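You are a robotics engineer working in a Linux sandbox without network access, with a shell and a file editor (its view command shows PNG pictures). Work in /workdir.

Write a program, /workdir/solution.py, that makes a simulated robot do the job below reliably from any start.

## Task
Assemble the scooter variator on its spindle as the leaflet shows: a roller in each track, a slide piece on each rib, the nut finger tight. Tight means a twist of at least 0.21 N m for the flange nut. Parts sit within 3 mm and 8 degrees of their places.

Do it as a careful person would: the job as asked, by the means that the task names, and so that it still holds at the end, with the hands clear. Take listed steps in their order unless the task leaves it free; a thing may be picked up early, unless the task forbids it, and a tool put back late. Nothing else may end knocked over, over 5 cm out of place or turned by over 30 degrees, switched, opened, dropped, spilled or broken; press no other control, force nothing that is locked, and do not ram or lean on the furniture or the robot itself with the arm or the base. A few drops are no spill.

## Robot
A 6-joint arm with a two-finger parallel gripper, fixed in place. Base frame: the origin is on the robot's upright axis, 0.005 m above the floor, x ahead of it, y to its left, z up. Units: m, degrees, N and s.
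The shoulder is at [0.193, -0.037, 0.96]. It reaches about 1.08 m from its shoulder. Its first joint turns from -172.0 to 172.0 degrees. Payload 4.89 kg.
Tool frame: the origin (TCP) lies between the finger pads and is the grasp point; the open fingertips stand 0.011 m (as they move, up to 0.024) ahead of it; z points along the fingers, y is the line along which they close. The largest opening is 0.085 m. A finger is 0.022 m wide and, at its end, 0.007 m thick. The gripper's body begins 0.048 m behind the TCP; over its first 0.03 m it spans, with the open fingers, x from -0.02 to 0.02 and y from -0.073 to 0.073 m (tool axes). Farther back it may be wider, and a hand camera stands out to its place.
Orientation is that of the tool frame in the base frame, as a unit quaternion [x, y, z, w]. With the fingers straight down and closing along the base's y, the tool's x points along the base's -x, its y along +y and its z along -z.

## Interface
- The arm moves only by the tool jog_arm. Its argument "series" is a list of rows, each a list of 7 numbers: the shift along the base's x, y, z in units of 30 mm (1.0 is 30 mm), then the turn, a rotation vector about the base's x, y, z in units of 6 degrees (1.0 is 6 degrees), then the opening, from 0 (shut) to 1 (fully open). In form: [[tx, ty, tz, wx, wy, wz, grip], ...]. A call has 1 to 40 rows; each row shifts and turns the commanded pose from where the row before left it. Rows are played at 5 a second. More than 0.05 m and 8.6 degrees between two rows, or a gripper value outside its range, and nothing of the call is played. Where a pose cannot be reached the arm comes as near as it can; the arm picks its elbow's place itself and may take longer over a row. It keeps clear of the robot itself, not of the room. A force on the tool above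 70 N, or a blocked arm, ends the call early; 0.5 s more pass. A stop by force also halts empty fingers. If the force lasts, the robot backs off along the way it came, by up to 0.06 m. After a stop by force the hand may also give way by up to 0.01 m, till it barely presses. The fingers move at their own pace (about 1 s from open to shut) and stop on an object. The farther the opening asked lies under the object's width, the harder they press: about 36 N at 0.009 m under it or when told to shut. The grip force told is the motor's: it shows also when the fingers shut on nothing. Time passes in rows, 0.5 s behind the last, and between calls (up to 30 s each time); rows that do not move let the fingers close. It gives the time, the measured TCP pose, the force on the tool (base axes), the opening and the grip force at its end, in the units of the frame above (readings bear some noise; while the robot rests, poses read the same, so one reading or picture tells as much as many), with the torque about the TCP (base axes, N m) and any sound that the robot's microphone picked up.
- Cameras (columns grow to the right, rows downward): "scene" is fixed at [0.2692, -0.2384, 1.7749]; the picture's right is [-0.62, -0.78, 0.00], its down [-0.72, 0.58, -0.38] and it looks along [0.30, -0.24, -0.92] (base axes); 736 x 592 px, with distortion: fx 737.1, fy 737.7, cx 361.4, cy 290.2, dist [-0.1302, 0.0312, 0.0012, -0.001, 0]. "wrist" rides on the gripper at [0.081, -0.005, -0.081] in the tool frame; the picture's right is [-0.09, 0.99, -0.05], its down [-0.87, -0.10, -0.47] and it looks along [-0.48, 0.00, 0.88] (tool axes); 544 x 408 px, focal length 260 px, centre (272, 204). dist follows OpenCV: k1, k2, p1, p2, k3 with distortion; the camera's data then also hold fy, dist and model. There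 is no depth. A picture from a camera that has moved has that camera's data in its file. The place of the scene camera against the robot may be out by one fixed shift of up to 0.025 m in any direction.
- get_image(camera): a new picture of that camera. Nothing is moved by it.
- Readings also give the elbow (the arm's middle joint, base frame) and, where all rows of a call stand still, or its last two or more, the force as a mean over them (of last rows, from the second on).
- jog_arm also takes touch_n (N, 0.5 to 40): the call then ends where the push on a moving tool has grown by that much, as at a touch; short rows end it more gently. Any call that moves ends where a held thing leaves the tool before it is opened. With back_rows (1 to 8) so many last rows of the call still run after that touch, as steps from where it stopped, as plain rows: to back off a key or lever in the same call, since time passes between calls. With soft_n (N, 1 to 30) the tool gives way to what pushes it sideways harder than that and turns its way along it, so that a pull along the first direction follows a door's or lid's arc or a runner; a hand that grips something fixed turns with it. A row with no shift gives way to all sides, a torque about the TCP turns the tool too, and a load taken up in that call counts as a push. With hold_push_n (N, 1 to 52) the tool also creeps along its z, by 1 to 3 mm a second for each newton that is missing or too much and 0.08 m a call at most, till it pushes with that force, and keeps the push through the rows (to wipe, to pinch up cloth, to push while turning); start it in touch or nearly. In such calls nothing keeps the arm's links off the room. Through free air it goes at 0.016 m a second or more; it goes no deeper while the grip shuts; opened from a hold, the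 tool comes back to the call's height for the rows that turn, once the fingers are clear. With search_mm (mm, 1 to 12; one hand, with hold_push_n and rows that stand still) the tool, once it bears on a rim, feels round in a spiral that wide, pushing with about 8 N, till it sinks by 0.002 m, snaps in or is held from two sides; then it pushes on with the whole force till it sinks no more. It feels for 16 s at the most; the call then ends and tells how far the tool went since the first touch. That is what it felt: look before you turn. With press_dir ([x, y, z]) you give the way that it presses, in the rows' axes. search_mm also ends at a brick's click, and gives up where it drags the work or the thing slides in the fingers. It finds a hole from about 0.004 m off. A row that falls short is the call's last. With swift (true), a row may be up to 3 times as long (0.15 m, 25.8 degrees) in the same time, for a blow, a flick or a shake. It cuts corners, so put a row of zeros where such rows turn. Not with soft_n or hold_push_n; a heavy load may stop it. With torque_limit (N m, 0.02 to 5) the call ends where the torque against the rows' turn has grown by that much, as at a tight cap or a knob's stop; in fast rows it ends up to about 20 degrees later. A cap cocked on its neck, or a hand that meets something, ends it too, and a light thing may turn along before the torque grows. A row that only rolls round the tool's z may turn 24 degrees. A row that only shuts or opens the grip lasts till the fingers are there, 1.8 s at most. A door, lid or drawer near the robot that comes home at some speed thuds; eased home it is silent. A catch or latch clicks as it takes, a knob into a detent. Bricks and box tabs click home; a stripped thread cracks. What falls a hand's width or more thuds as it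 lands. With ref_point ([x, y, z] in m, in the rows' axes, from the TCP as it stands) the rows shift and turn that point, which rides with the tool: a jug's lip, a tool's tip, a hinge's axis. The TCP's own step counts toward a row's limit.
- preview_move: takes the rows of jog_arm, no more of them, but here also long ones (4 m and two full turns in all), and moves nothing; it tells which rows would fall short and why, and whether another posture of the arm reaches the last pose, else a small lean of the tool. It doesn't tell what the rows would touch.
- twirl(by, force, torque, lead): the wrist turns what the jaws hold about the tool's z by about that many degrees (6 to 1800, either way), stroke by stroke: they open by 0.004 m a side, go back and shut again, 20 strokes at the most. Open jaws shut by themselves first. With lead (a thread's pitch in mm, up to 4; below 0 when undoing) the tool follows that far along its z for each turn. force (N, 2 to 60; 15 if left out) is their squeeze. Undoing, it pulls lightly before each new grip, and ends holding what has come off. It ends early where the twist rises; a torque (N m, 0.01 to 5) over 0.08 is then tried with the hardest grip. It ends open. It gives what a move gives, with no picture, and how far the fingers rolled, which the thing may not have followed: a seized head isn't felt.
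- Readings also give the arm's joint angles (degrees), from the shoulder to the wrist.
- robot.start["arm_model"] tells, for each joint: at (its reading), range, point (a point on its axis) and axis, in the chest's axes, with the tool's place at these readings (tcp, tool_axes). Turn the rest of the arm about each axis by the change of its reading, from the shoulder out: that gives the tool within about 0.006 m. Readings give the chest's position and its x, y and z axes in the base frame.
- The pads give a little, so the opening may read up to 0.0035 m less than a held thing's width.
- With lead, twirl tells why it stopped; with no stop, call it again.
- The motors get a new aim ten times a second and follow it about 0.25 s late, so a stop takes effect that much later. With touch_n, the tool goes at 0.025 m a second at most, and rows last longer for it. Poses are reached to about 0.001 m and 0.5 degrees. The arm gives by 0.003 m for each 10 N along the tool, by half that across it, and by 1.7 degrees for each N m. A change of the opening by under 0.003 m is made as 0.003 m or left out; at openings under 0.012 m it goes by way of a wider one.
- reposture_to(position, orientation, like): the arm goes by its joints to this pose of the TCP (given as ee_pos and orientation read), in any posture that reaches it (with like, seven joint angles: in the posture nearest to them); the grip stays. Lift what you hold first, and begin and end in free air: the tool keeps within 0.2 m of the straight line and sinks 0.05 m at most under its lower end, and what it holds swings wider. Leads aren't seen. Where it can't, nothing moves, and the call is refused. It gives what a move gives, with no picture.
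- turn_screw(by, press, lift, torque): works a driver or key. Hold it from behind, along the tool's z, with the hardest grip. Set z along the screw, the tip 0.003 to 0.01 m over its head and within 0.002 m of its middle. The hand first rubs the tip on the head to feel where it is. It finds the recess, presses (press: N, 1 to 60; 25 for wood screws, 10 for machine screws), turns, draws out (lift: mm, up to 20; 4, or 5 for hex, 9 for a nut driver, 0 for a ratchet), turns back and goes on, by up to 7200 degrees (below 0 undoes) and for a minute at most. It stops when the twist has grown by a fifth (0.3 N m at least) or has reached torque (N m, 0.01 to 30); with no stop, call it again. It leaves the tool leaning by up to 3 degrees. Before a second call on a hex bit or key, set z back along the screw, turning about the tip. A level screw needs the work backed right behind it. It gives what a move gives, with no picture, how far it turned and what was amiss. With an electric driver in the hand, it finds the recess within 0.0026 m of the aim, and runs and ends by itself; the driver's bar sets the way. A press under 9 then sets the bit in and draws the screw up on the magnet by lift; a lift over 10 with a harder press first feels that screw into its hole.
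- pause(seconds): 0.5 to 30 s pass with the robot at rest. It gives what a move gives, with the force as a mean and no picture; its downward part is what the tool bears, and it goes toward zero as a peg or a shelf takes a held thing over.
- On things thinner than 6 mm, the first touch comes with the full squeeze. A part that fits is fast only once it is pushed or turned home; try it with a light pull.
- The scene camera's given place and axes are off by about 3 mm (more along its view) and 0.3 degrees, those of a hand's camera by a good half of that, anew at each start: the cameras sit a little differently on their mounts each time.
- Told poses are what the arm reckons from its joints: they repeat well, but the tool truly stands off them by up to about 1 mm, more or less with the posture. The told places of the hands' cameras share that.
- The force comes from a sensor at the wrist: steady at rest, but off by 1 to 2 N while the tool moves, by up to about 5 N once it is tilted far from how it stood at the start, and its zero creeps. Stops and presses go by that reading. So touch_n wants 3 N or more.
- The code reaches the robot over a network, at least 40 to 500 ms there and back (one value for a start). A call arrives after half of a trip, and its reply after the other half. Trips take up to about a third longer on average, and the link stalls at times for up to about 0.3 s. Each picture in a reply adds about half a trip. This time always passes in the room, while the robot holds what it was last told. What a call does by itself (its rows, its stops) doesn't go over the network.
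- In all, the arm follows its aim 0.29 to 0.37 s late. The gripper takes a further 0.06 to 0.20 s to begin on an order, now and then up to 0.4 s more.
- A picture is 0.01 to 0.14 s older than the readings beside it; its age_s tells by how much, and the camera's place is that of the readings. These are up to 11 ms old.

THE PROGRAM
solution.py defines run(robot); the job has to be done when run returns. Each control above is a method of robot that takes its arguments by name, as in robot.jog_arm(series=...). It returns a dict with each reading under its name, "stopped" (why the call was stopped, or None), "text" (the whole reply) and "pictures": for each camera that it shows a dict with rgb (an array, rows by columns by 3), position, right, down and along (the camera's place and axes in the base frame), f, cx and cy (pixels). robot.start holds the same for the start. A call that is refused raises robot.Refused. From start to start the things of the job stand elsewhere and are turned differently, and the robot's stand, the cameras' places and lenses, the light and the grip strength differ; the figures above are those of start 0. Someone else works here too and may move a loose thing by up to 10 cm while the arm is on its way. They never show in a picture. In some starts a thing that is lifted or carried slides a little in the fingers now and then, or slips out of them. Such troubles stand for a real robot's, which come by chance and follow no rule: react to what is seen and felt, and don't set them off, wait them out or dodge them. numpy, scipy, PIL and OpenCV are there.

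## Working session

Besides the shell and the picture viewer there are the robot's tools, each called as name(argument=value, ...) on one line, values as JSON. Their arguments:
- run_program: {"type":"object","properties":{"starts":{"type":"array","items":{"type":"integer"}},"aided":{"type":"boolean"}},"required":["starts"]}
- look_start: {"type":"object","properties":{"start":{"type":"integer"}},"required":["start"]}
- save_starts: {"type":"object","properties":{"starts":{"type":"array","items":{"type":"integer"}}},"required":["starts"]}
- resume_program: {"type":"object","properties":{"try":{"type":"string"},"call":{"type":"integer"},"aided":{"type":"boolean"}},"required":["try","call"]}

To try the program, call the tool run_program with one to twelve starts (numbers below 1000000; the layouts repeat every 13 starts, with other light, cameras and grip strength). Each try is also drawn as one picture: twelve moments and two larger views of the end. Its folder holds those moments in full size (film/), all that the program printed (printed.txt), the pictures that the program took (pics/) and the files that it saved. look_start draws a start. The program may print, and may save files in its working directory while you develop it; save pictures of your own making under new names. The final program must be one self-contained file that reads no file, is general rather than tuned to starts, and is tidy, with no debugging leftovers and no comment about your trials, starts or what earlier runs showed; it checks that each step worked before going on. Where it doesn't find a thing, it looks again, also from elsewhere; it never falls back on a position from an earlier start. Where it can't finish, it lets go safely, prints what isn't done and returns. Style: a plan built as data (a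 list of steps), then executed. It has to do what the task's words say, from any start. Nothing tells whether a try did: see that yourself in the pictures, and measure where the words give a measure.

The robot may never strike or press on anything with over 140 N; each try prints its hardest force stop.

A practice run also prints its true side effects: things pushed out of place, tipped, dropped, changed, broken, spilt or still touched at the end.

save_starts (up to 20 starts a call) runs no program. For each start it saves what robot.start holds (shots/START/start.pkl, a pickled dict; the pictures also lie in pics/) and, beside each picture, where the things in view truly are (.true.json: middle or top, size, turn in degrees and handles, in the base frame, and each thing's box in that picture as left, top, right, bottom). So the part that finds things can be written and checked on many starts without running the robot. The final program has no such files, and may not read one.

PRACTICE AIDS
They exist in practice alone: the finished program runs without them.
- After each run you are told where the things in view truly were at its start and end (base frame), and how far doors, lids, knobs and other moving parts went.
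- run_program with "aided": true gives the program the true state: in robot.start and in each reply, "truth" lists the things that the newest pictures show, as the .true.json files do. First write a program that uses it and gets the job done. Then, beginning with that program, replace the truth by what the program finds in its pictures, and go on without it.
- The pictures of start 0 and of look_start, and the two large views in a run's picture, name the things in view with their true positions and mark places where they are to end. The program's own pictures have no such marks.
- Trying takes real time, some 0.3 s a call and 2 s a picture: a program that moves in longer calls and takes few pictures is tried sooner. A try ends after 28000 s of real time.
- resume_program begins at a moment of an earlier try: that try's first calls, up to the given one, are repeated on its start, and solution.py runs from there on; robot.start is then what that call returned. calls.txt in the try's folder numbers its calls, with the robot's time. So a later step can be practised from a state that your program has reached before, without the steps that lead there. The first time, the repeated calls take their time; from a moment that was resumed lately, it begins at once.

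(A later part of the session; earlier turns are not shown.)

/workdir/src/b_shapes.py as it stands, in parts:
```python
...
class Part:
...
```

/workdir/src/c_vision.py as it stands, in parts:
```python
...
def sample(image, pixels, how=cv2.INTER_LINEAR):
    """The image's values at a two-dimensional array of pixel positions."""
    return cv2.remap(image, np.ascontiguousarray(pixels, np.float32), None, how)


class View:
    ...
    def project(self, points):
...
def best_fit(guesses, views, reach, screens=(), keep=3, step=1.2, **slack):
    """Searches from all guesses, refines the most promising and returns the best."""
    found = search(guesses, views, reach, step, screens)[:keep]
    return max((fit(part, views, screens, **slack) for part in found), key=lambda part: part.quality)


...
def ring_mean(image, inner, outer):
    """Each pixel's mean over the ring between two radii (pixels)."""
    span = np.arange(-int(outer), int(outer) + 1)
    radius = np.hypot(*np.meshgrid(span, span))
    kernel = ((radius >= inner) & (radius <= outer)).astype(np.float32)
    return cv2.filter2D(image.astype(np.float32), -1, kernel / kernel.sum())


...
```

```bash
cd /workdir && ls -la . src dev runs && cat src/a_geom.py
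```

```text
.:
total 40
drwxr-xr-x  9 agent agent 4096 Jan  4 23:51 .
drwxr-xr-x 22 root  root  4096 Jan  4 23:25 ..
drwxr-xr-x  2 agent agent 4096 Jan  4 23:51 dev
drwxr-xr-x  2 agent agent 4096 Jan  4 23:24 pics
drwxr-xr-x  6 agent agent 4096 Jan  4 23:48 runs
drwxr-xr-x 42 agent agent 4096 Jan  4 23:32 shots
-rw-r--r--  1 agent agent 2290 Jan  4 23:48 solution.py
drwxr-xr-x  2 agent agent 4096 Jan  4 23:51 src
drwxr-xr-x  3 agent agent 4096 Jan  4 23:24 start0
drwxr-xr-x  2 agent agent 4096 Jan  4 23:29 v

dev:
total 60
drwxr-xr-x 2 agent agent 4096 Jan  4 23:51 .
drwxr-xr-x 9 agent agent 4096 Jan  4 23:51 ..
-rw-r--r-- 1 agent agent 2365 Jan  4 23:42 ba0.py
-rw-r--r-- 1 agent agent 3604 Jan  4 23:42 ba1.py
-rw-r--r-- 1 agent agent 3768 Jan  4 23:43 ba2.py
-rw-r--r-- 1 agent agent 1554 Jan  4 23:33 base0.py
-rw-r--r-- 1 agent agent  856 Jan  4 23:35 cam.py
-rw-r--r-- 1 agent agent  941 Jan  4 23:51 lib.py
-rw-r--r-- 1 agent agent 1188 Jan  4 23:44 m1.py
-rw-r--r-- 1 agent agent 2496 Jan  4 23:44 m2.py
-rw-r--r-- 1 agent agent 1177 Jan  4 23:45 m3.py
-rw-r--r-- 1 agent agent  950 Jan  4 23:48 m4.py
-rw-r--r-- 1 agent agent 3083 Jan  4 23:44 meas.py
-rw-r--r-- 1 agent agent  608 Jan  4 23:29 mont.py
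-rw-r--r-- 1 agent agent  361 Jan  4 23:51 t_scene.py

runs:
total 24
drwxr-xr-x 6 agent agent 4096 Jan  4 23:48 .
drwxr-xr-x 9 agent agent 4096 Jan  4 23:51 ..
drwxr-xr-x 4 agent agent 4096 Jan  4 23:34 003_start9
drwxr-xr-x 4 agent agent 4096 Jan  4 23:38 004_start3
drwxr-xr-x 4 agent agent 4096 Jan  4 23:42 005_start3
drwxr-xr-x 4 agent agent 4096 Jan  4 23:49 006_start3

src:
total 40
drwxr-xr-x 2 agent agent  4096 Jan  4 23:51 .
drwxr-xr-x 9 agent agent  4096 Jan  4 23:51 ..
-rw-r--r-- 1 agent agent  3954 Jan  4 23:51 a_geom.py
-rw-r--r-- 1 agent agent  8571 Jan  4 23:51 b_shapes.py
-rw-r--r-- 1 agent agent 13354 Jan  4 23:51 c_vision.py
"""Assembles the scooter variator on its spindle, in the leaflet's order.

Lengths are millimetres and angles degrees, in the robot's base frame. Each part has an
edge model at nominal size; poses, the common scale, all heights and the hand camera's
mounting error are measured anew by fitting those models to pictures.
"""
import itertools
from dataclasses import dataclass, field

import cv2
import numpy as np
from scipy.spatial.transform import Rotation

EX, EY, UP = np.eye(3)


class Failed(Exception):
    """A step cannot be finished."""


# ------------------------------------------------------------------ geometry

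def unit(v):
    return v / np.maximum(np.linalg.norm(v, axis=-1, keepdims=True), 1e-9)


def wrap(angle, period=360.0):
    return (angle + period / 2) % period - period / 2


def heading(angle):
    return np.array([np.cos(np.radians(angle)), np.sin(np.radians(angle)), 0.0])


def bearing(v):
    return float(np.degrees(np.arctan2(v[1], v[0])))


def apart(a, b):
    """Horizontal distance."""
    return float(np.hypot(a[0] - b[0], a[1] - b[1]))


def angle_between(a, b):
    return float(np.degrees(np.arctan2(np.linalg.norm(np.cross(a, b)), a @ b)))


def turn(rotvec):
    return cv2.Rodrigues(np.radians(np.asarray(rotvec, float)))[0]


def rotvec_of(matrix):
    return Rotation.from_matrix(matrix).as_rotvec(degrees=True)


def swing(a, b):
    """The shortest rotation that takes direction a to direction b."""
    return turn(unit(np.cross(a, b)) * angle_between(a, b))


def downward(yaw):
    """Tool axes with the fingers down and the hand camera looking toward the bearing yaw."""
    return turn(UP * yaw) @ np.diag([-1.0, 1.0, -1.0])


def lean_and_yaw(axes):
    """Splits tool axes so that axes = turn(lean) @ downward(yaw)."""
    lean = swing(-UP, axes[:, 2])
    return rotvec_of(lean), bearing(-lean.T @ axes[:, 0])


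class Pose:
    def __init__(self, p, axes=None):
        self.p = np.array(p, float)
        self.axes = np.eye(3) if axes is None else axes

    def __matmul__(self, other):
        return Pose(self.to_world(other.p), self.axes @ other.axes)

    def inverse(self):
        return Pose(-self.p @ self.axes, self.axes.T)

    def to_world(self, points):
        return np.asarray(points) @ self.axes.T + self.p

    def to_local(self, points):
        return (points - self.p) @ self.axes

    def shifted(self, by):
        return Pose(self.p + by, self.axes)

    @property
    def yaw(self):
        return bearing(self.axes[:, 0])

    @property
    def tilt(self):
        return angle_between(self.axes[:, 2], UP)


@dataclass
class Solid:
    """A prism with a rounded rectangular section, standing on its pose's origin."""
    pose: Pose
    height: float
    radius: float = 0.0
    half: tuple = (0.0, 0.0)

    def placed(self, pose, scale):
        return Solid(pose @ Pose(self.pose.p * scale, self.pose.axes), self.height * scale,
                     self.radius * scale, (self.half[0] * scale, self.half[1] * scale))

    def distance(self, points):
        """Signed distance of points from the solid."""
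        def outside(a, b):
            return np.hypot(np.maximum(a, 0), np.maximum(b, 0)) + np.minimum(np.maximum(a, b), 0)

        q = self.pose.to_local(points)
        section = outside(abs(q[..., 0]) - self.half[0], abs(q[..., 1]) - self.half[1])
        return outside(section - self.radius, abs(q[..., 2] - self.height / 2) - self.height / 2)


def cylinder(radius, low, high, at=(0, 0)):
    return Solid(Pose([at[0], at[1], low]), high - low, radius)


def clearance(points, solids, enough=30.0):
    """The least distance between the points and the solids, capped at enough."""
    centre = points.mean(0)
    spread = np.linalg.norm(points - centre, axis=1).max()
    least = enough
    for solid in solids:
        if solid.distance(centre) - spread < least:
            least = min(least, solid.distance(points).min())
    return float(least)
```

```bash
cd /workdir && cat src/b_shapes.py
```

```text
# ------------------------------------------------------------------ models of the parts
# An edge sample is a row: point, tangent, the normals of its two faces, kind, weight.

SHARP, OUTLINE = 0, 1


def line(a, b, first=UP, second=UP, kind=SHARP, weight=1.0, step=1.6):
    a, b = np.array(a, float), np.array(b, float)
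    count = max(2, int(np.linalg.norm(b - a) / step))
    points = a + (b - a) * np.linspace(0, 1, count + 2)[1:-1, None]
    return np.c_[points, np.tile([*unit(b - a), *first, *second, kind, weight], (count, 1))]


def circle(radius, z, face=UP, side=0, kind=SHARP, weight=1.0, count=24, arc=(0, 360), at=(0, 0)):
    """A level circle between a flat face and a wall that faces out (side 1) or in (-1)."""
    out = np.array([heading(a) for a in np.linspace(*arc, 2 * count + 1)[1::2]])
    flat = np.tile(face, (count, 1))
    return np.c_[out * radius + [*at, z], np.cross(UP, out), flat, out * side if side else flat,
                 np.tile([kind, weight], (count, 1))]


def around(count, edges, start=0.0):
    """The edges repeated evenly about the z axis."""
    edges = np.vstack(edges)
    return np.vstack([np.c_[(edges[:, :12].reshape(-1, 3) @ turn(UP * a).T).reshape(-1, 12),
                            edges[:, 12:]] for a in start + np.arange(count) * 360 / count])


def barrel(radius, low, high, weight=1.0, step=2.0):
    """The outline of an upright cylinder's wall."""
    return around(40, [line([radius, 0, low], [radius, 0, high], heading(-4.5), heading(4.5),
                            OUTLINE, weight, step)])


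def box(half):
    edges = []
    for i, j, k in ((0, 1, 2), (1, 2, 0), (2, 0, 1)):
        for a, b in itertools.product((-1, 1), repeat=2):
            first, second, along = a * np.eye(3)[i], b * np.eye(3)[j], np.eye(3)[k]
            edges.append(line((first + second - along) * half, (first + second + along) * half,
                              first, second))
    return np.vstack(edges)


@dataclass(eq=False)
class Kind:
    """A kind of part. Its z axis is its axis of symmetry, upright when it stands."""
    name: str
    edges: np.ndarray
    solids: list
    period: float = 0.0       # turn about z after which it looks the same; 0 if round
    colour: tuple = None      # mix of red, green and blue in which it alone stands out

    def __post_init__(self):
        self.edges = np.vstack(self.edges)
        points = self.edges[:, :3]
        self.radius = np.hypot(points[:, 0], points[:, 1]).max()
        self.low = min(s.pose.p[2] for s in self.solids)
        self.high = max(s.pose.p[2] + s.height for s in self.solids)


BASE_HALF, BASE_TOP, BOLT_AT, DISC_TOP, SPINDLE_TOP = 62.0, 5.6, 52.3, 38.0, 95.8
TRACK_FLOOR, RIB_TOP, RIB_INNER, RIB_OUTER = 11.0, 38.0, 34.0, 42.5
ROLLER_RADIUS, ROLLER_HALF = 7.55, 6.2
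SLIDER_HALF, SLOT_HALF, SLOT_TOP = np.array([5.75, 4.8, 8.1]), 1.65, 1.3
NOTCH_INNER, NOTCH_HALF = 30.0, 5.25

BASE = Kind("spindle base", [
    circle(45.9, 28.6, count=72), circle(4.65, SPINDLE_TOP, count=16), barrel(5.7, 42, 80, step=4),
    around(4, [line([BASE_HALF, -55, BASE_TOP], [BASE_HALF, 55, BASE_TOP], weight=0.6, step=6),
               circle(5.0, 10.5, count=10, at=(BOLT_AT, BOLT_AT))])],
    [Solid(Pose([0, 0, 0]), BASE_TOP, 0, (BASE_HALF, BASE_HALF)), cylinder(46, 0, 29),
     cylinder(36, 0, 33), cylinder(20, 0, DISC_TOP), cylinder(6, 0, SPINDLE_TOP),
     *(cylinder(6.5, 0, 10.5, (a * BOLT_AT, b * BOLT_AT)) for a in (-1, 1) for b in (-1, 1))],
    period=90)
BUSH = Kind("drive bush", [
    circle(9.5, 33.1, side=1, count=32), circle(6.35, 32.9), barrel(9.6, 0, 33, 0.5, 4),
    circle(9.5, 0, -UP, 1, weight=0.3), circle(6.35, 0.2, -UP)],
    [cylinder(9.6, 0, 33.2)])
PULLEY = Kind("sliding pulley", [
    circle(46.2, 26.5, count=60), circle(43.3, 26.5, count=48, weight=0.6),
    circle(12.4, 32.1), circle(9.7, 32.1),
    around(6, [line([26, y, 16.8], [39, y, 24.2], weight=0.7, step=3)
               for y in (-8.5, -6.8, 6.8, 8.5)], start=30),
    around(3, [line([RIB_INNER, y, 37.8], [RIB_OUTER, y, 37.8]) for y in (-1.3, 1.3)]
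           + [line([x, y, low], [x, y, 37.8], EX * out, EY * np.sign(y), OUTLINE, step=2.5)
              for x, low, out in ((RIB_INNER, 18, -1), (RIB_OUTER, 26, 1)) for y in (-1.3, 1.3)])],
    [cylinder(46, 0, 26.5), cylinder(12.5, 0, 32.1),
     *(Solid(Pose(heading(a) * 38.2, turn(UP * a)), RIB_TOP, 0, (4.3, 1.3)) for a in (0, 120, 240))],
    period=120)
ROLLER = Kind("roller", [
    circle(ROLLER_RADIUS - 0.2, ROLLER_HALF - 0.1, UP, 1, OUTLINE),
    circle(ROLLER_RADIUS - 0.2, 0.1 - ROLLER_HALF, -UP, 1, OUTLINE),
    barrel(ROLLER_RADIUS, -ROLLER_HALF, ROLLER_HALF, step=1.3)],
    [cylinder(ROLLER_RADIUS, -ROLLER_HALF, ROLLER_HALF)], colour=(-1.6, 1.4, 0.2))
PLATE = Kind("ramp plate", [
    circle(12.0, 13.2), circle(6.25, 13.2, count=16),
    around(3, [circle(41.9, 3.2, count=20, arc=(9, 111)),
               line([NOTCH_INNER, -NOTCH_HALF, 3.2], [NOTCH_INNER, NOTCH_HALF, 3.2]),
               *(line([NOTCH_INNER, y, 3.2], [41.5, y, 3.2]) for y in (-NOTCH_HALF, NOTCH_HALF))])],
    [cylinder(42, 0, 3.2), cylinder(12, 0, 13.3)], period=120)
SLIDER = Kind("slide piece", [box(SLIDER_HALF)],
              [Solid(Pose([0, 0, -SLIDER_HALF[2]]), 2 * SLIDER_HALF[2], 0, SLIDER_HALF[:2])],
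              period=180)
WASHER = Kind("thrust washer", [
    circle(12.4, 1.5, UP, 1, OUTLINE, count=40), circle(12.4, -1.5, -UP, 1, OUTLINE, count=40),
    circle(6.4, 1.5, UP, -1, OUTLINE), circle(6.4, -1.5, -UP, -1, OUTLINE)],
    [cylinder(12.5, -1.5, 1.5)])
NUT = Kind("flange nut", [
    circle(11.95, 1.9, side=1, count=32, weight=0.7), circle(6.1, 12.6),
    around(6, [line([9.0, -5.2, 12.6], [9.0, 5.2, 12.6], UP, EX, step=2)]),
    circle(11.95, 0, -UP, count=32), circle(6.4, 0, -UP)],
    [cylinder(12, 0, 2.2), cylinder(9.8, 0, 12.6)], period=60)


@dataclass(eq=False)
class Part:
    kind: Kind
    pose: Pose
    scale: float
    quality: float = 0.0      # share of the model's visible edges found in the pictures
    spoilt_grips: list = field(default_factory=list)

    def at(self, pose):
        return Part(self.kind, pose, self.scale)

    def solids(self):
        return [s.placed(self.pose, self.scale) for s in self.kind.solids]

    def centre(self):
        return self.pose.to_world(UP * (self.kind.low + self.kind.high) / 2 * self.scale)

    def hull(self):
        """Points on the rims of the part's solids."""
        out = np.array([heading(a) for a in np.arange(7.5, 360, 15)])
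        return np.vstack([s.pose.to_world(out * s.radius + np.sign(out) * [*s.half, 0] + UP * z)
                          for s in self.solids() for z in (0, s.height)])

    def foot(self):
        return self.hull()[:, 2].min()

    def resting(self, height):
        """The same part, moved up or down so that it rests at that height."""
        return self.at(self.pose.shifted(UP * (height - self.foot())))


# ------------------------------------------------------------------ model of the hand

FULL_OPENING, PAD_HALF, PAD_THICK = 85.0, 11.0, 7.5


def tip_reach(opening):
    """How far the fingertips stand ahead of the TCP; the fingers swing on parallel links."""
    return float(np.sqrt(57.5 ** 2 - (opening / 2 - 5.5) ** 2)) - 33.3


def finger_sections(opening):
    """One finger from its tip back, as (z, half width in x, inner y, outer y)."""
    tip, y = tip_reach(opening), opening / 2
    return [(tip, PAD_HALF, y, y + PAD_THICK), (tip - 20, PAD_HALF, y, y + PAD_THICK + 1),
            (tip - 36, PAD_HALF, y, y + 13), (tip - 39, 19.5, y, y + 16),
            (tip - 47, 19.5, y, y + 32), (-62, 19.5, 0, max(63, y + 32)), (-80, 19.5, 0, 68)]


def finger_points(opening):
    """Points on both fingers and their links, in the tool frame."""
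    sections = np.array(finger_sections(opening))
    levels = np.vstack([np.linspace(a, b, 3, endpoint=False) for a, b in zip(sections, sections[1:])])
    return np.array([[x * half, side * y, z] for z, half, inner, outer in levels
                     for x in (-1, -0.5, 0, 0.5, 1) for y in (inner, outer) for side in (-1, 1)])


def body_points():
    """Points on the hand's body, its camera and the arm's last link, in the tool frame."""
    ring = np.array([heading(a) for a in range(0, 360, 30)])
    camera = itertools.product((58, 80, 102), (-20, 0, 22), (-64, -104))
    plug = itertools.product((-62,), (-18, 18), (-82, -120))
    return np.vstack([*(ring * 42 + UP * z for z in (-80, -130, -180)), ring * 50 - UP * 240,
                      list(camera), list(plug)])


BODY_POINTS = body_points()
```

```bash
cd /workdir && cat src/c_vision.py
```

```text
# ------------------------------------------------------------------ pictures and model fitting

CHANNELS = np.array([[0.33, 0.34, 0.33], [0.9, 0, -0.9], [-0.6, 1.2, -0.6]], np.float32)
FAINT_EDGE = 2.5              # grey levels per pixel


def sample(image, pixels, how=cv2.INTER_LINEAR):
    """The image's values at a two-dimensional array of pixel positions."""
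    return cv2.remap(image, np.ascontiguousarray(pixels, np.float32), None, how)


class View:
    """A picture with its camera. For the hand camera, mount is the camera's pose in the tool."""

    def __init__(self, picture, tool=None, mount=None, opening=FULL_OPENING):
        self.rgb = picture["rgb"]
        self.focal = np.array([picture["f"], picture.get("fy") or picture["f"]], float)
        self.middle = np.array([picture["cx"], picture["cy"]]) - 0.5
        self.distortion = picture.get("dist")
        self.told = camera_pose(picture)
        self.tool, self.mount = tool, mount
        self.free = np.zeros(self.rgb.shape[:2], np.uint8)
        self.free[3:-3, 3:-3] = 1
        if tool is not None:
            self._mask_fingers(opening)

    @property
    def camera(self):
        return self.told if self.tool is None else self.tool @ self.mount

    def _mask_fingers(self, opening):
        sections = finger_sections(opening)[:-1]
        for side, pair in itertools.product((-1, 1), zip(sections, sections[1:])):
            corners = [[x * (half + 1.5), side * y, z + 1.5] for z, half, inner, outer in pair
                       for x in (-1, 1) for y in (inner - 1, outer + 2)]
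            outline = self.project(self.tool.to_world(corners)).round().astype(np.int32)
            cv2.fillConvexPoly(self.free, cv2.convexHull(outline), 0)

    def project(self, points):
        q = self.camera.to_local(points)
        flat = np.clip(q[..., :2] / np.maximum(q[..., 2:], 1e-3), -4, 4)
        if self.distortion is not None:
            k1, k2, p1, p2, k3 = self.distortion
            x, y = flat[..., 0], flat[..., 1]
            r2 = x * x + y * y
            gain = 1 + r2 * (k1 + r2 * (k2 + r2 * k3))
            bent = np.stack([x * gain + 2 * p1 * x * y + p2 * (r2 + 2 * x * x),
                             y * gain + 2 * p2 * x * y + p1 * (r2 + 2 * y * y)], -1)
            flat = np.where(r2[..., None] < 2, bent, flat)
        return flat * self.focal + self.middle

    def shows(self, points):
        """Which points fall in the picture and beside the fingers."""
        return sample(self.free, self.project(np.atleast_2d(points))[None], cv2.INTER_NEAREST)[0] > 0

    def window(self, pixels, margin, colour):
        """Gradients (x, y) around the pixels, with the window's corner."""
        size = np.array(self.rgb.shape[1::-1])
        low = np.clip(pixels.min(0) - margin, 0, size - 8).astype(int)
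        high = np.clip(pixels.max(0) + margin, low + 8, size).astype(int)
        cut = np.s_[low[1]:high[1], low[0]:high[0]]
        mix = CHANNELS if colour is None else np.array([colour, [0] * 3, [0] * 3], np.float32)
        image = cv2.GaussianBlur(self.rgb[cut].astype(np.float32) @ mix.T, (0, 0), 0.7)
        free = self.free[cut][..., None]
        return cv2.Scharr(image, -1, 1, 0) / 32 * free, cv2.Scharr(image, -1, 0, 1) / 32 * free, low

    def colours(self, points):
        return sample(self.rgb, self.project(points)[None])[0].astype(float)


def camera_pose(picture):
    axes = np.array([picture["right"], picture["down"], picture["along"]], float).T
    return Pose(np.array(picture["position"]) * 1000, Rotation.from_matrix(axes).as_matrix())


def hidden(points, eye, solids):
    """Which points the solids hide from the eye."""
    steps = np.r_[np.arange(1.5, 30, 1.5), np.arange(30, 110, 4)]
    rays = points[:, None] + unit(eye - points)[:, None] * steps[:, None]
    middle = rays.mean(0)
    spread = np.linalg.norm(points - points.mean(0), axis=1).max()
    blocked = np.zeros(len(points), bool)
    for solid in solids:
        if solid.distance(middle).min() <= spread:
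            blocked |= solid.distance(rays).min(1) < -0.4
    return blocked


def visible_edges(part, view, screens=()):
    """Points, pixels, picture normals and weights of the part's edges that the view shows."""
    edges, eye = part.kind.edges, view.camera.p
    sight = unit(part.pose.to_local(eye) - edges[:, :3] * part.scale)
    first, second = (sight * edges[:, 6:9]).sum(1) > 0, (sight * edges[:, 9:12]).sum(1) > 0
    facing = np.where(edges[:, 12] == OUTLINE, first ^ second, first | second)
    edges, sight = edges[facing], sight[facing]
    points = part.pose.to_world(edges[:, :3] * part.scale)
    seen = view.shows(points)
    if seen.any():
        seen &= ~hidden(points, eye, part.solids()[1:] + list(screens))
    points, edges, sight = points[seen], edges[seen], sight[seen]
    pixels = view.project(points)
    along = unit(view.project(points + 0.1 * edges[:, 3:6] @ part.pose.axes.T) - pixels)
    weights = edges[:, 13] * np.linalg.norm(np.cross(sight, edges[:, 3:6]), axis=1)
    return points, pixels, np.c_[-along[:, 1], along[:, 0]], weights


def edge_field(gx, gy):
    """Edge direction as a doubled-angle vector whose length saturates with contrast."""
    xx, yy, xy = (gx * gx).sum(2), (gy * gy).sum(2), (gx * gy).sum(2)
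    power = xx + yy + 1e-6
    return np.dstack([xx - yy, 2 * xy]) / (power + 2 * FAINT_EDGE * np.sqrt(power))[..., None]


def search(guesses, views, reach, step, screens=()):
    """Slides each guess sideways to where its edges match best; returns them best first."""
    grid = np.arange(-int(reach / step), int(reach / step) + 1) * step
    shifts = np.array([[x, y, 0] for x in grid for y in grid if np.hypot(x, y) <= reach + 0.1])
    scores, weight = np.zeros((len(guesses), len(shifts))), np.zeros(len(guesses))
    centre = guesses[0].centre()
    for view in views:
        offsets = view.project(centre + shifts) - view.project(centre)
        if not view.shows(centre + shifts).any():
            continue
        gx, gy, corner = view.window(view.project(guesses[0].hull()), abs(offsets).max() + 30,
                                     guesses[0].kind.colour)
        directions = cv2.GaussianBlur(edge_field(gx, gy), (0, 0), 0.7)
        for i, guess in enumerate(guesses):
            _, pixels, normals, weights = visible_edges(guess, view, screens)
            if len(pixels):
                x, y = normals.T
                wanted = np.c_[x * x - y * y, 2 * x * y] * weights[:, None]
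                found = sample(directions, pixels - corner + offsets[:, None])
                scores[i] += found.reshape(len(shifts), -1) @ wanted.ravel()
                weight[i] += weights.sum()
    scores /= weight[:, None] + 5
    found = [Part(g.kind, g.pose.shifted(shifts[s.argmax()]), g.scale, s.max())
             for g, s in zip(guesses, scores)]
    return sorted(found, key=lambda part: -part.quality)


def match_edges(part, view, span, screens):
    """Looks across each model edge for the picture's edge.

    Returns the points, the pixels that each would move across its edge for a millimetre of
    shift, the offsets found (pixels), how sure each find is, and the samples' weights.
    """
    points, pixels, normals, weights = visible_edges(part, view, screens)
    if len(points) < 4:
        return np.zeros((0, 3)), np.zeros((0, 3)), np.zeros(0), np.zeros(0), np.zeros(0)
    gx, gy, corner = view.window(pixels, span + 6, part.kind.colour)
    steps = np.arange(-span - 0.5, span + 0.6, 0.5)
    probe = pixels[:, None] - corner + normals[:, None] * steps[:, None]
    gx, gy = sample(gx, probe, cv2.INTER_CUBIC), sample(gy, probe, cv2.INTER_CUBIC)
    nx, ny = normals[:, 0, None, None], normals[:, 1, None, None]
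    across, along = np.linalg.norm(gx * nx + gy * ny, axis=2), np.linalg.norm(gy * nx - gx * ny, axis=2)
    peak = np.zeros(across.shape, bool)
    peak[:, 1:-1] = (across[:, 1:-1] > across[:, :-2]) & (across[:, 1:-1] >= across[:, 2:])
    strength = np.maximum(across - along, 0) * peak
    best = np.clip((np.sqrt(strength) * np.exp(-0.5 * (steps / span) ** 2)).argmax(1), 1, len(steps) - 2)
    rows = np.arange(len(points))
    before, at, after = (across[rows, best + k] for k in (-1, 0, 1))
    offsets = steps[best] + np.clip(0.25 * (after - before) / np.maximum(2 * at - before - after, 1e-6),
                                    -0.5, 0.5)
    sure = strength[rows, best] ** 2 / (strength[rows, best] ** 2 + FAINT_EDGE ** 2)
    slopes = np.stack([((view.project(points + 0.1 * e) - pixels) * normals).sum(1) * 10
                       for e in np.eye(3)], 1)
    return points, slopes, offsets, sure, weights


def rate(part, views, screens=()):
    """The share of the part's visible edges that the pictures confirm."""
    found, total = 0.0, 3.0
    for view in views:
        _, _, offsets, sure, weights = match_edges(part, view, 1.5, screens)
        found += (weights * sure * np.exp(-0.5 * (offsets / 0.8) ** 2)).sum()
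        total += weights.sum()
    return found / total


def fit(guess, views, screens=(), shift=(5, 5, 0.7), twist=(0.01, 0.01, 10), growth=1e-5,
        frame=np.eye(3), spans=(3, 2, 1.5, 1.5, 1), mount=None):
    """Refines a part's pose on its edges in several views.

    shift, twist (along frame's axes) and growth say how far the guess may be off. With mount,
    the hand camera's pose in the tool is refined too, in place.
    """
    part = guess.at(guess.pose)
    slack = np.r_[shift, np.radians(twist), growth, [] if mount is None else [3, 3, 0.001, .01, .01, .01]]
    gone = np.zeros(len(slack))
    for span in spans:
        matrix, vector = np.diag(slack ** -2.0), -gone / slack ** 2
        for view in views:
            points, slopes, offsets, sure, weights = match_edges(part, view, span, screens)
            arms = points - part.pose.p
            rows = np.c_[slopes @ frame, np.cross(arms, slopes) @ frame, (arms * slopes).sum(1)]
            if mount is not None:
                rows = np.c_[rows, -slopes @ view.tool.axes,
                             -np.cross(points - view.camera.p, slopes) @ view.tool.axes]
            trusted = rows.T * (2 * weights * sure / (1 + (offsets / (0.45 * span)) ** 2))
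            matrix += trusted @ rows
            vector += trusted @ offsets
        change = np.linalg.solve(matrix, vector)
        gone += change
        part.pose = Pose(part.pose.p + frame @ change[:3],
                         turn(np.degrees(frame @ change[3:6])) @ part.pose.axes)
        part.scale *= 1 + change[6]
        if mount is not None:
            mount.p = mount.p + change[7:10]
            mount.axes = turn(np.degrees(change[10:])) @ mount.axes
    part.quality = rate(part, views, screens)
    return part


def best_fit(guesses, views, reach, screens=(), keep=3, step=1.2, **slack):
    """Searches from all guesses, refines the most promising and returns the best."""
    found = search(guesses, views, reach, step, screens)[:keep]
    return max((fit(part, views, screens, **slack) for part in found), key=lambda part: part.quality)


def peaks(score, spacing, count):
    """Indices of the highest local maxima of a map, best first."""
    score, found = score.astype(np.float32), []
    for _ in range(count):
        row, column = np.unravel_index(score.argmax(), score.shape)
        found.append((row, column))
        cv2.circle(score, (int(column), int(row)), int(spacing), float(score.min()), -1)
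    return found


def ring_mean(image, inner, outer):
    """Each pixel's mean over the ring between two radii (pixels)."""
    span = np.arange(-int(outer), int(outer) + 1)
    radius = np.hypot(*np.meshgrid(span, span))
    kernel = ((radius >= inner) & (radius <= outer)).astype(np.float32)
    return cv2.filter2D(image.astype(np.float32), -1, kernel / kernel.sum())


def find_base(view, height):
    """The spindle base in the scene picture, with its y axis turned toward the leaflet."""
    eye, along, cell = view.camera.p, view.camera.axes[:, 2], 4.0
    span = np.arange(-600, 600, cell)
    ground = eye + along * (height - eye[2]) / along[2] + np.dstack(np.broadcast_arrays(*np.meshgrid(span, span), 0))
    rgb = np.log(sample(view.rgb, view.project(ground + UP * 30)) + 10.0)
    grey, blue = rgb.mean(2), rgb[..., 2] - rgb[..., 0]
    disc, rim = (10 / cell, 40 / cell), (49 / cell, 60 / cell)
    mottle = np.sqrt(np.maximum(ring_mean(grey ** 2, *disc) - ring_mean(grey, *disc) ** 2, 0))
    score = (ring_mean(grey, *disc) - np.maximum(ring_mean(grey, *rim), ring_mean(grey, 65 / cell, 95 / cell))
             - mottle + ring_mean(blue, *rim) - ring_mean(blue, 90 / cell, 110 / cell))
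    base = max((best_fit([Part(BASE, Pose(ground[at], turn(UP * yaw)), scale)
                          for yaw in range(0, 90, 5) for scale in (0.94, 0.98, 1.02, 1.06)],
                         [view], 10, step=2, growth=0.03, shift=(5, 5, 0.01))
                for at in peaks(score, 60 / cell, 3)), key=lambda part: part.quality)

    def whiteness(pose):
        patch = pose.to_world([[x, y, 0] for x in range(-100, 200, 15) for y in range(200, 380, 15)])
        patch = patch[view.shows(patch)]
        return np.percentile(view.colours(patch).min(1), 75) if len(patch) > 20 else 0

    base.pose = max((base.pose @ Pose([0, 0, 0], turn(UP * a)) for a in (0, 90, 180, 270)), key=whiteness)
    return base
```

```bash
cd /workdir && cat dev/lib.py dev/t_scene.py dev/base0.py dev/mont.py; cat solution.py | tail -60
```

```text
import glob,sys,os,pickle,json,time
sys.path.insert(0,'/workdir')
exec(compile(''.join(open(f).read() for f in sorted(glob.glob('/workdir/src/*.py'))),'solution','exec'))
from dev.mont import mont
from dev.cam import start,truth
np.set_printoptions(suppress=True,linewidth=160,precision=2)
def overlay(parts,view,size=300,screens=(),margin=10,gamma=0.8,text=''):
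    if not isinstance(parts,list): parts=[parts]
    u=view.project(parts[0].hull()); c=(u.min(0)+u.max(0))/2; h=max(np.ptp(u,axis=0))/2+margin; z=size/2/h
    im=cv2.warpAffine(np.ascontiguousarray(view.rgb[...,::-1]),np.array([[z,0,(h-c[0])*z],[0,z,(h-c[1])*z]]),(size,size),flags=cv2.INTER_CUBIC)
    im=(255*(im/255)**gamma).astype(np.uint8)
    for p in parts:
        for q in (visible_edges(p,view,screens)[1]-c+h)*z: cv2.circle(im,(int(round(q[0])),int(round(q[1]))),1 if size>=250 else 0,(0,0,255),-1)
    cv2.putText(im,text,(3,14),0,0.45,(0,255,255),1)
    return im
from lib import *
ims=[]
for s in sorted((int(s) for s in os.listdir('shots')),key=lambda s:(s%13,s)):
    v=View(start(s)['pictures']['scene']); t=time.time()
    b=find_base(v,745); print(s,s%13,b.pose.p.round(),round(b.pose.yaw,1),round(b.scale,3),round(b.quality,2),round(time.time()-t,1))
    ims.append(overlay(b,v,200,text=str(s)))
mont(ims,8,'v/a.png')
import numpy as np, cv2, pickle, os, time
from scipy.spatial.transform import Rotation as Rot
DOWN=Rot.from_quat([0,1,0,0])
def ori(yaw,pitch=0.0):
    return Rot.from_euler('z',yaw,degrees=True)*Rot.from_euler('y',pitch,degrees=True)*DOWN
class Arm:
    def __init__(s,robot):
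        s.r=robot; s.last=robot.start
        s.p=np.array(s.last['ee_pos'],float); s.R=Rot.from_quat(s.last['orientation']); s.g=min(1,s.last['opening']/0.085)
        s.shots=[]
    def rows(s,p,R,g,step=0.045,turn=8.0):
        d=np.array(p)-s.p; w=(R*s.R.inv()).as_rotvec(degrees=True)
        n=int(max(1,np.ceil(np.linalg.norm(d)/step),np.ceil(np.linalg.norm(w)/turn)))
        s.p=np.array(p,float); s.R=R; s.g=g
        return [[*(d/n/0.03),*(w/n/6),g] for _ in range(n)]
    def move(s,p=None,R=None,g=None,step=0.045,settle=1,**kw):
        rows=s.rows(s.p if p is None else p,s.R if R is None else R,s.g if g is None else g,step)
        rows+=[[0,0,0,0,0,0,s.g]]*settle
        for i in range(0,len(rows),40):
            s.last=s.r.jog_arm(series=[[float(x) for x in r] for r in rows[i:i+40]],**kw)
            if s.last['stopped']:
                print('stopped',s.last['stopped'])
                s.p=np.array(s.last['ee_pos'],float); break
        return s.last
    def shot(s,tag=''):
        r=s.r.get_image(camera='wrist')
        d=dict(r); d['tag']=tag; d['arm']={k:v for k,v in s.last.items() if k!='pictures'}; d['cmd']=(s.p.copy(),s.R.as_quat())
        s.shots.append(d); return r
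    def save(s):
        pickle.dump(s.shots,open('shots.pkl','wb'))
import sys,cv2,numpy as np
def mont(ims,cols,out,scale=1):
    h=max(i.shape[0] for i in ims); w=max(i.shape[1] for i in ims)
    rows=(len(ims)+cols-1)//cols
    M=np.zeros((rows*h,cols*w,3),np.uint8)
    for k,i in enumerate(ims):
        if i.ndim==2: i=np.dstack([i]*3)
        M[k//cols*h:k//cols*h+i.shape[0],k%cols*w:k%cols*w+i.shape[1]]=i
    if scale!=1: M=cv2.resize(M,None,fx=scale,fy=scale,interpolation=cv2.INTER_CUBIC if scale>1 else cv2.INTER_AREA)
    cv2.imwrite(out,M)
if __name__=='__main__':
    mont([cv2.imread(f) for f in sys.argv[4:]],int(sys.argv[2]),sys.argv[1],float(sys.argv[3]))
import numpy as np, cv2, pickle, os, time
from scipy.spatial.transform import Rotation as Rot
DOWN=Rot.from_quat([0,1,0,0])
def ori(yaw,pitch=0.0):
    return Rot.from_euler('z',yaw,degrees=True)*Rot.from_euler('y',pitch,degrees=True)*DOWN
class Arm:
    def __init__(s,robot):
        s.r=robot; s.last=robot.start
        s.p=np.array(s.last['ee_pos'],float); s.R=Rot.from_quat(s.last['orientation']); s.g=min(1,s.last['opening']/0.085)
        s.shots=[]
    def rows(s,p,R,g,step=0.045,turn=8.0):
        d=np.array(p)-s.p; w=(R*s.R.inv()).as_rotvec(degrees=True)
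        n=int(max(1,np.ceil(np.linalg.norm(d)/step),np.ceil(np.linalg.norm(w)/turn)))
        s.p=np.array(p,float); s.R=R; s.g=g
        return [[*(d/n/0.03),*(w/n/6),g] for _ in range(n)]
    def move(s,p=None,R=None,g=None,step=0.045,settle=1,**kw):
        rows=s.rows(s.p if p is None else p,s.R if R is None else R,s.g if g is None else g,step)
        rows+=[[0,0,0,0,0,0,s.g]]*settle
        for i in range(0,len(rows),40):
            s.last=s.r.jog_arm(series=[[float(x) for x in r] for r in rows[i:i+40]],**kw)
            if s.last['stopped']:
                print('stopped',s.last['stopped'])
                s.p=np.array(s.last['ee_pos'],float); break
        return s.last
    def shot(s,tag=''):
        r=s.r.get_image(camera='wrist')
        d=dict(r); d['tag']=tag; d['arm']={k:v for k,v in s.last.items() if k!='pictures'}; d['cmd']=(s.p.copy(),s.R.as_quat())
        s.shots.append(d); return r
    def save(s):
        pickle.dump(s.shots,open('shots.pkl','wb'))
def run(robot):
    a=Arm(robot)
    a.move([0.76,-0.04,0.9],ori(0)); a.move([0.76,-0.04,0.81]); a.shot('0')
    for d in ([.0002,0,0],)*5+([-.0002,0,0],)*5+([0,.0002,0],)*5+([0,-.0002,0],)*5:
        a.move(a.p+d,settle=0); a.shot(str(d))
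    for d in ([0,0,-.002],)*3+([0,0,.002],)*3:
        a.move(a.p+d,settle=0); a.shot(str(d))
    p=a.p.copy()
    for d in ([.03,0,.03],[-.03,0,.03],[0,.03,.03],[0,-.03,.03]):
        for st in (0.04,0.004):
            a.move(p+d); a.move(p+[0,0,.03]); a.move(p,step=st,settle=0); a.shot(str(d)+str(st))
    for d in ([.003,0,0],[-.003,0,0],[0,.003,0],[0,-.003,0]):
        a.move(p+d); a.move(p,settle=0); a.shot('back'+str(d))
    a.last=robot.pause(seconds=10); a.shot('pause')
    a.save()
```

View /workdir/start0/pics/000_scene.png

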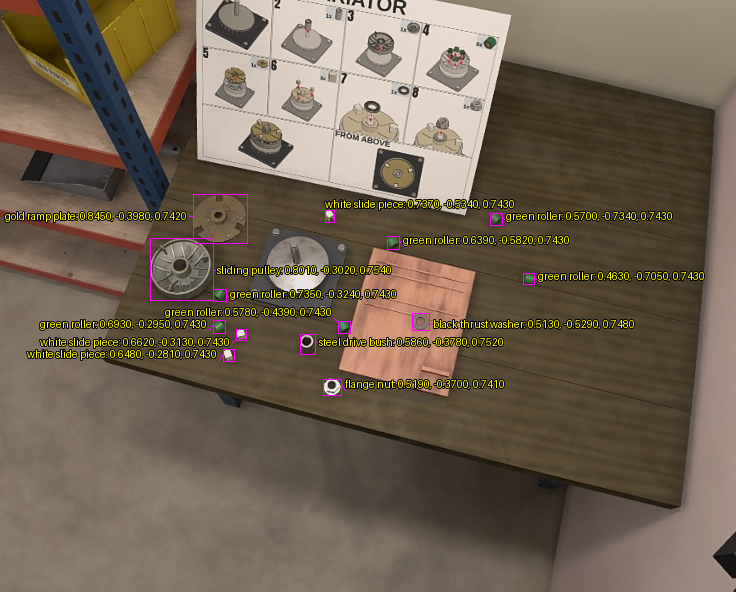

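```bash
cd /workdir && python - <<'E'
import re
s=open('src/c_vision.py').read()
s=s.replace("""    base = max((best_fit([Part(BASE""","""    inside = sample(view.free, view.project(ground + UP * 30), cv2.INTER_NEAREST)
    score[ring_mean(inside, 0, 110 / cell) < 0.9] = score.min()
    base = max((best_fit([Part(BASE""")
open('src/c_vision.py','w').write(s)
E
python dev/t_scene.py; python dev/mont.py v/b.png 4 0.62 $(for s in 0 1 2 3 4 5 6 7 8 9 10 11; do echo shots/$s/pics/000_scene.png; done)
```

```text
0 0 [ 687. -450.  745.] -143.5 1.008 0.86 0.9
13 0 [ 685. -448.  745.] -143.7 1.004 0.86 0.9
1300 0 [ 684. -463.  745.] -143.4 1.02 0.8 0.9
1 1 [744. 187. 745.] -99.2 0.984 0.89 0.9
14 1 [753. 174. 745.] -99.5 0.986 0.86 0.9
1301 1 [752. 191. 745.] -99.4 0.984 0.86 0.9
2 2 [800.  43. 745.] -104.1 1.027 0.82 0.8
15 2 [808.  41. 745.] 75.5 1.026 0.89 0.9
1302 2 [803.  44. 745.] -104.3 1.03 0.85 0.8
3 3 [786. 133. 745.] -99.2 1.04 0.88 0.8
16 3 [781. 134. 745.] -99.9 1.035 0.83 0.8
1303 3 [786. 110. 745.] -99.6 1.058 0.82 0.8
4 4 [798. 257. 745.] -92.8 1.056 0.86 0.9
17 4 [790. 262. 745.] -92.6 1.057 0.87 0.9
1304 4 [796. 247. 745.] -92.6 1.076 0.84 0.9
5 5 [886. 203. 745.] -94.8 1.006 0.89 0.9
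18 5 [878. 196. 745.] -94.6 1.004 0.89 0.9
1305 5 [884. 198. 745.] -95.2 1.009 0.83 0.9
6 6 [856. 227. 745.] -96.4 1.02 0.86 0.9
19 6 [858. 226. 745.] -96.6 1.023 0.87 0.9
1306 6 [846. 226. 745.] -96.7 1.024 0.88 0.8
7 7 [806. 190. 745.] -100.0 1.021 0.88 0.8
20 7 [812. 204. 745.] -99.9 1.021 0.88 0.9
1307 7 [810. 190. 745.] -99.9 1.019 0.85 0.9
8 8 [160. 641. 745.] 51.9 0.989 0.86 0.8
21 8 [154. 646. 745.] 51.4 0.992 0.88 0.9
1308 8 [153. 630. 745.] 51.5 0.981 0.89 0.9
9 9 [ 616. -422.  745.] -91.8 1.044 0.88 0.9
22 9 [ 620. -417.  745.] -91.4 1.047 0.87 0.9
1309 9 [ 625. -393.  745.] -91.0 1.051 0.85 0.8
130009 9 [ 612. -410.  745.] -91.6 1.047 0.89 0.9
10 10 [816. 113. 745.] -75.5 0.987 0.88 0.9
23 10 [811. 121. 745.] -75.6 0.99 0.87 0.9
1310 10 [807. 119. 745.] -75.3 0.992 0.89 0.9
11 11 [870.  70. 745.] -102.2 1.008 0.85 0.8
24 11 [875.  69. 745.] -102.3 1.008 0.86 0.8
1311 11 [864.  64. 745.] 77.6 1.003 0.85 0.9
12 12 [803. 318. 745.] -90.7 1.045 0.85 0.8
25 12 [816. 329. 745.] -90.6 1.046 0.83 0.9
1312 12 [819. 333. 745.] -90.1 1.042 0.82 0.9
```

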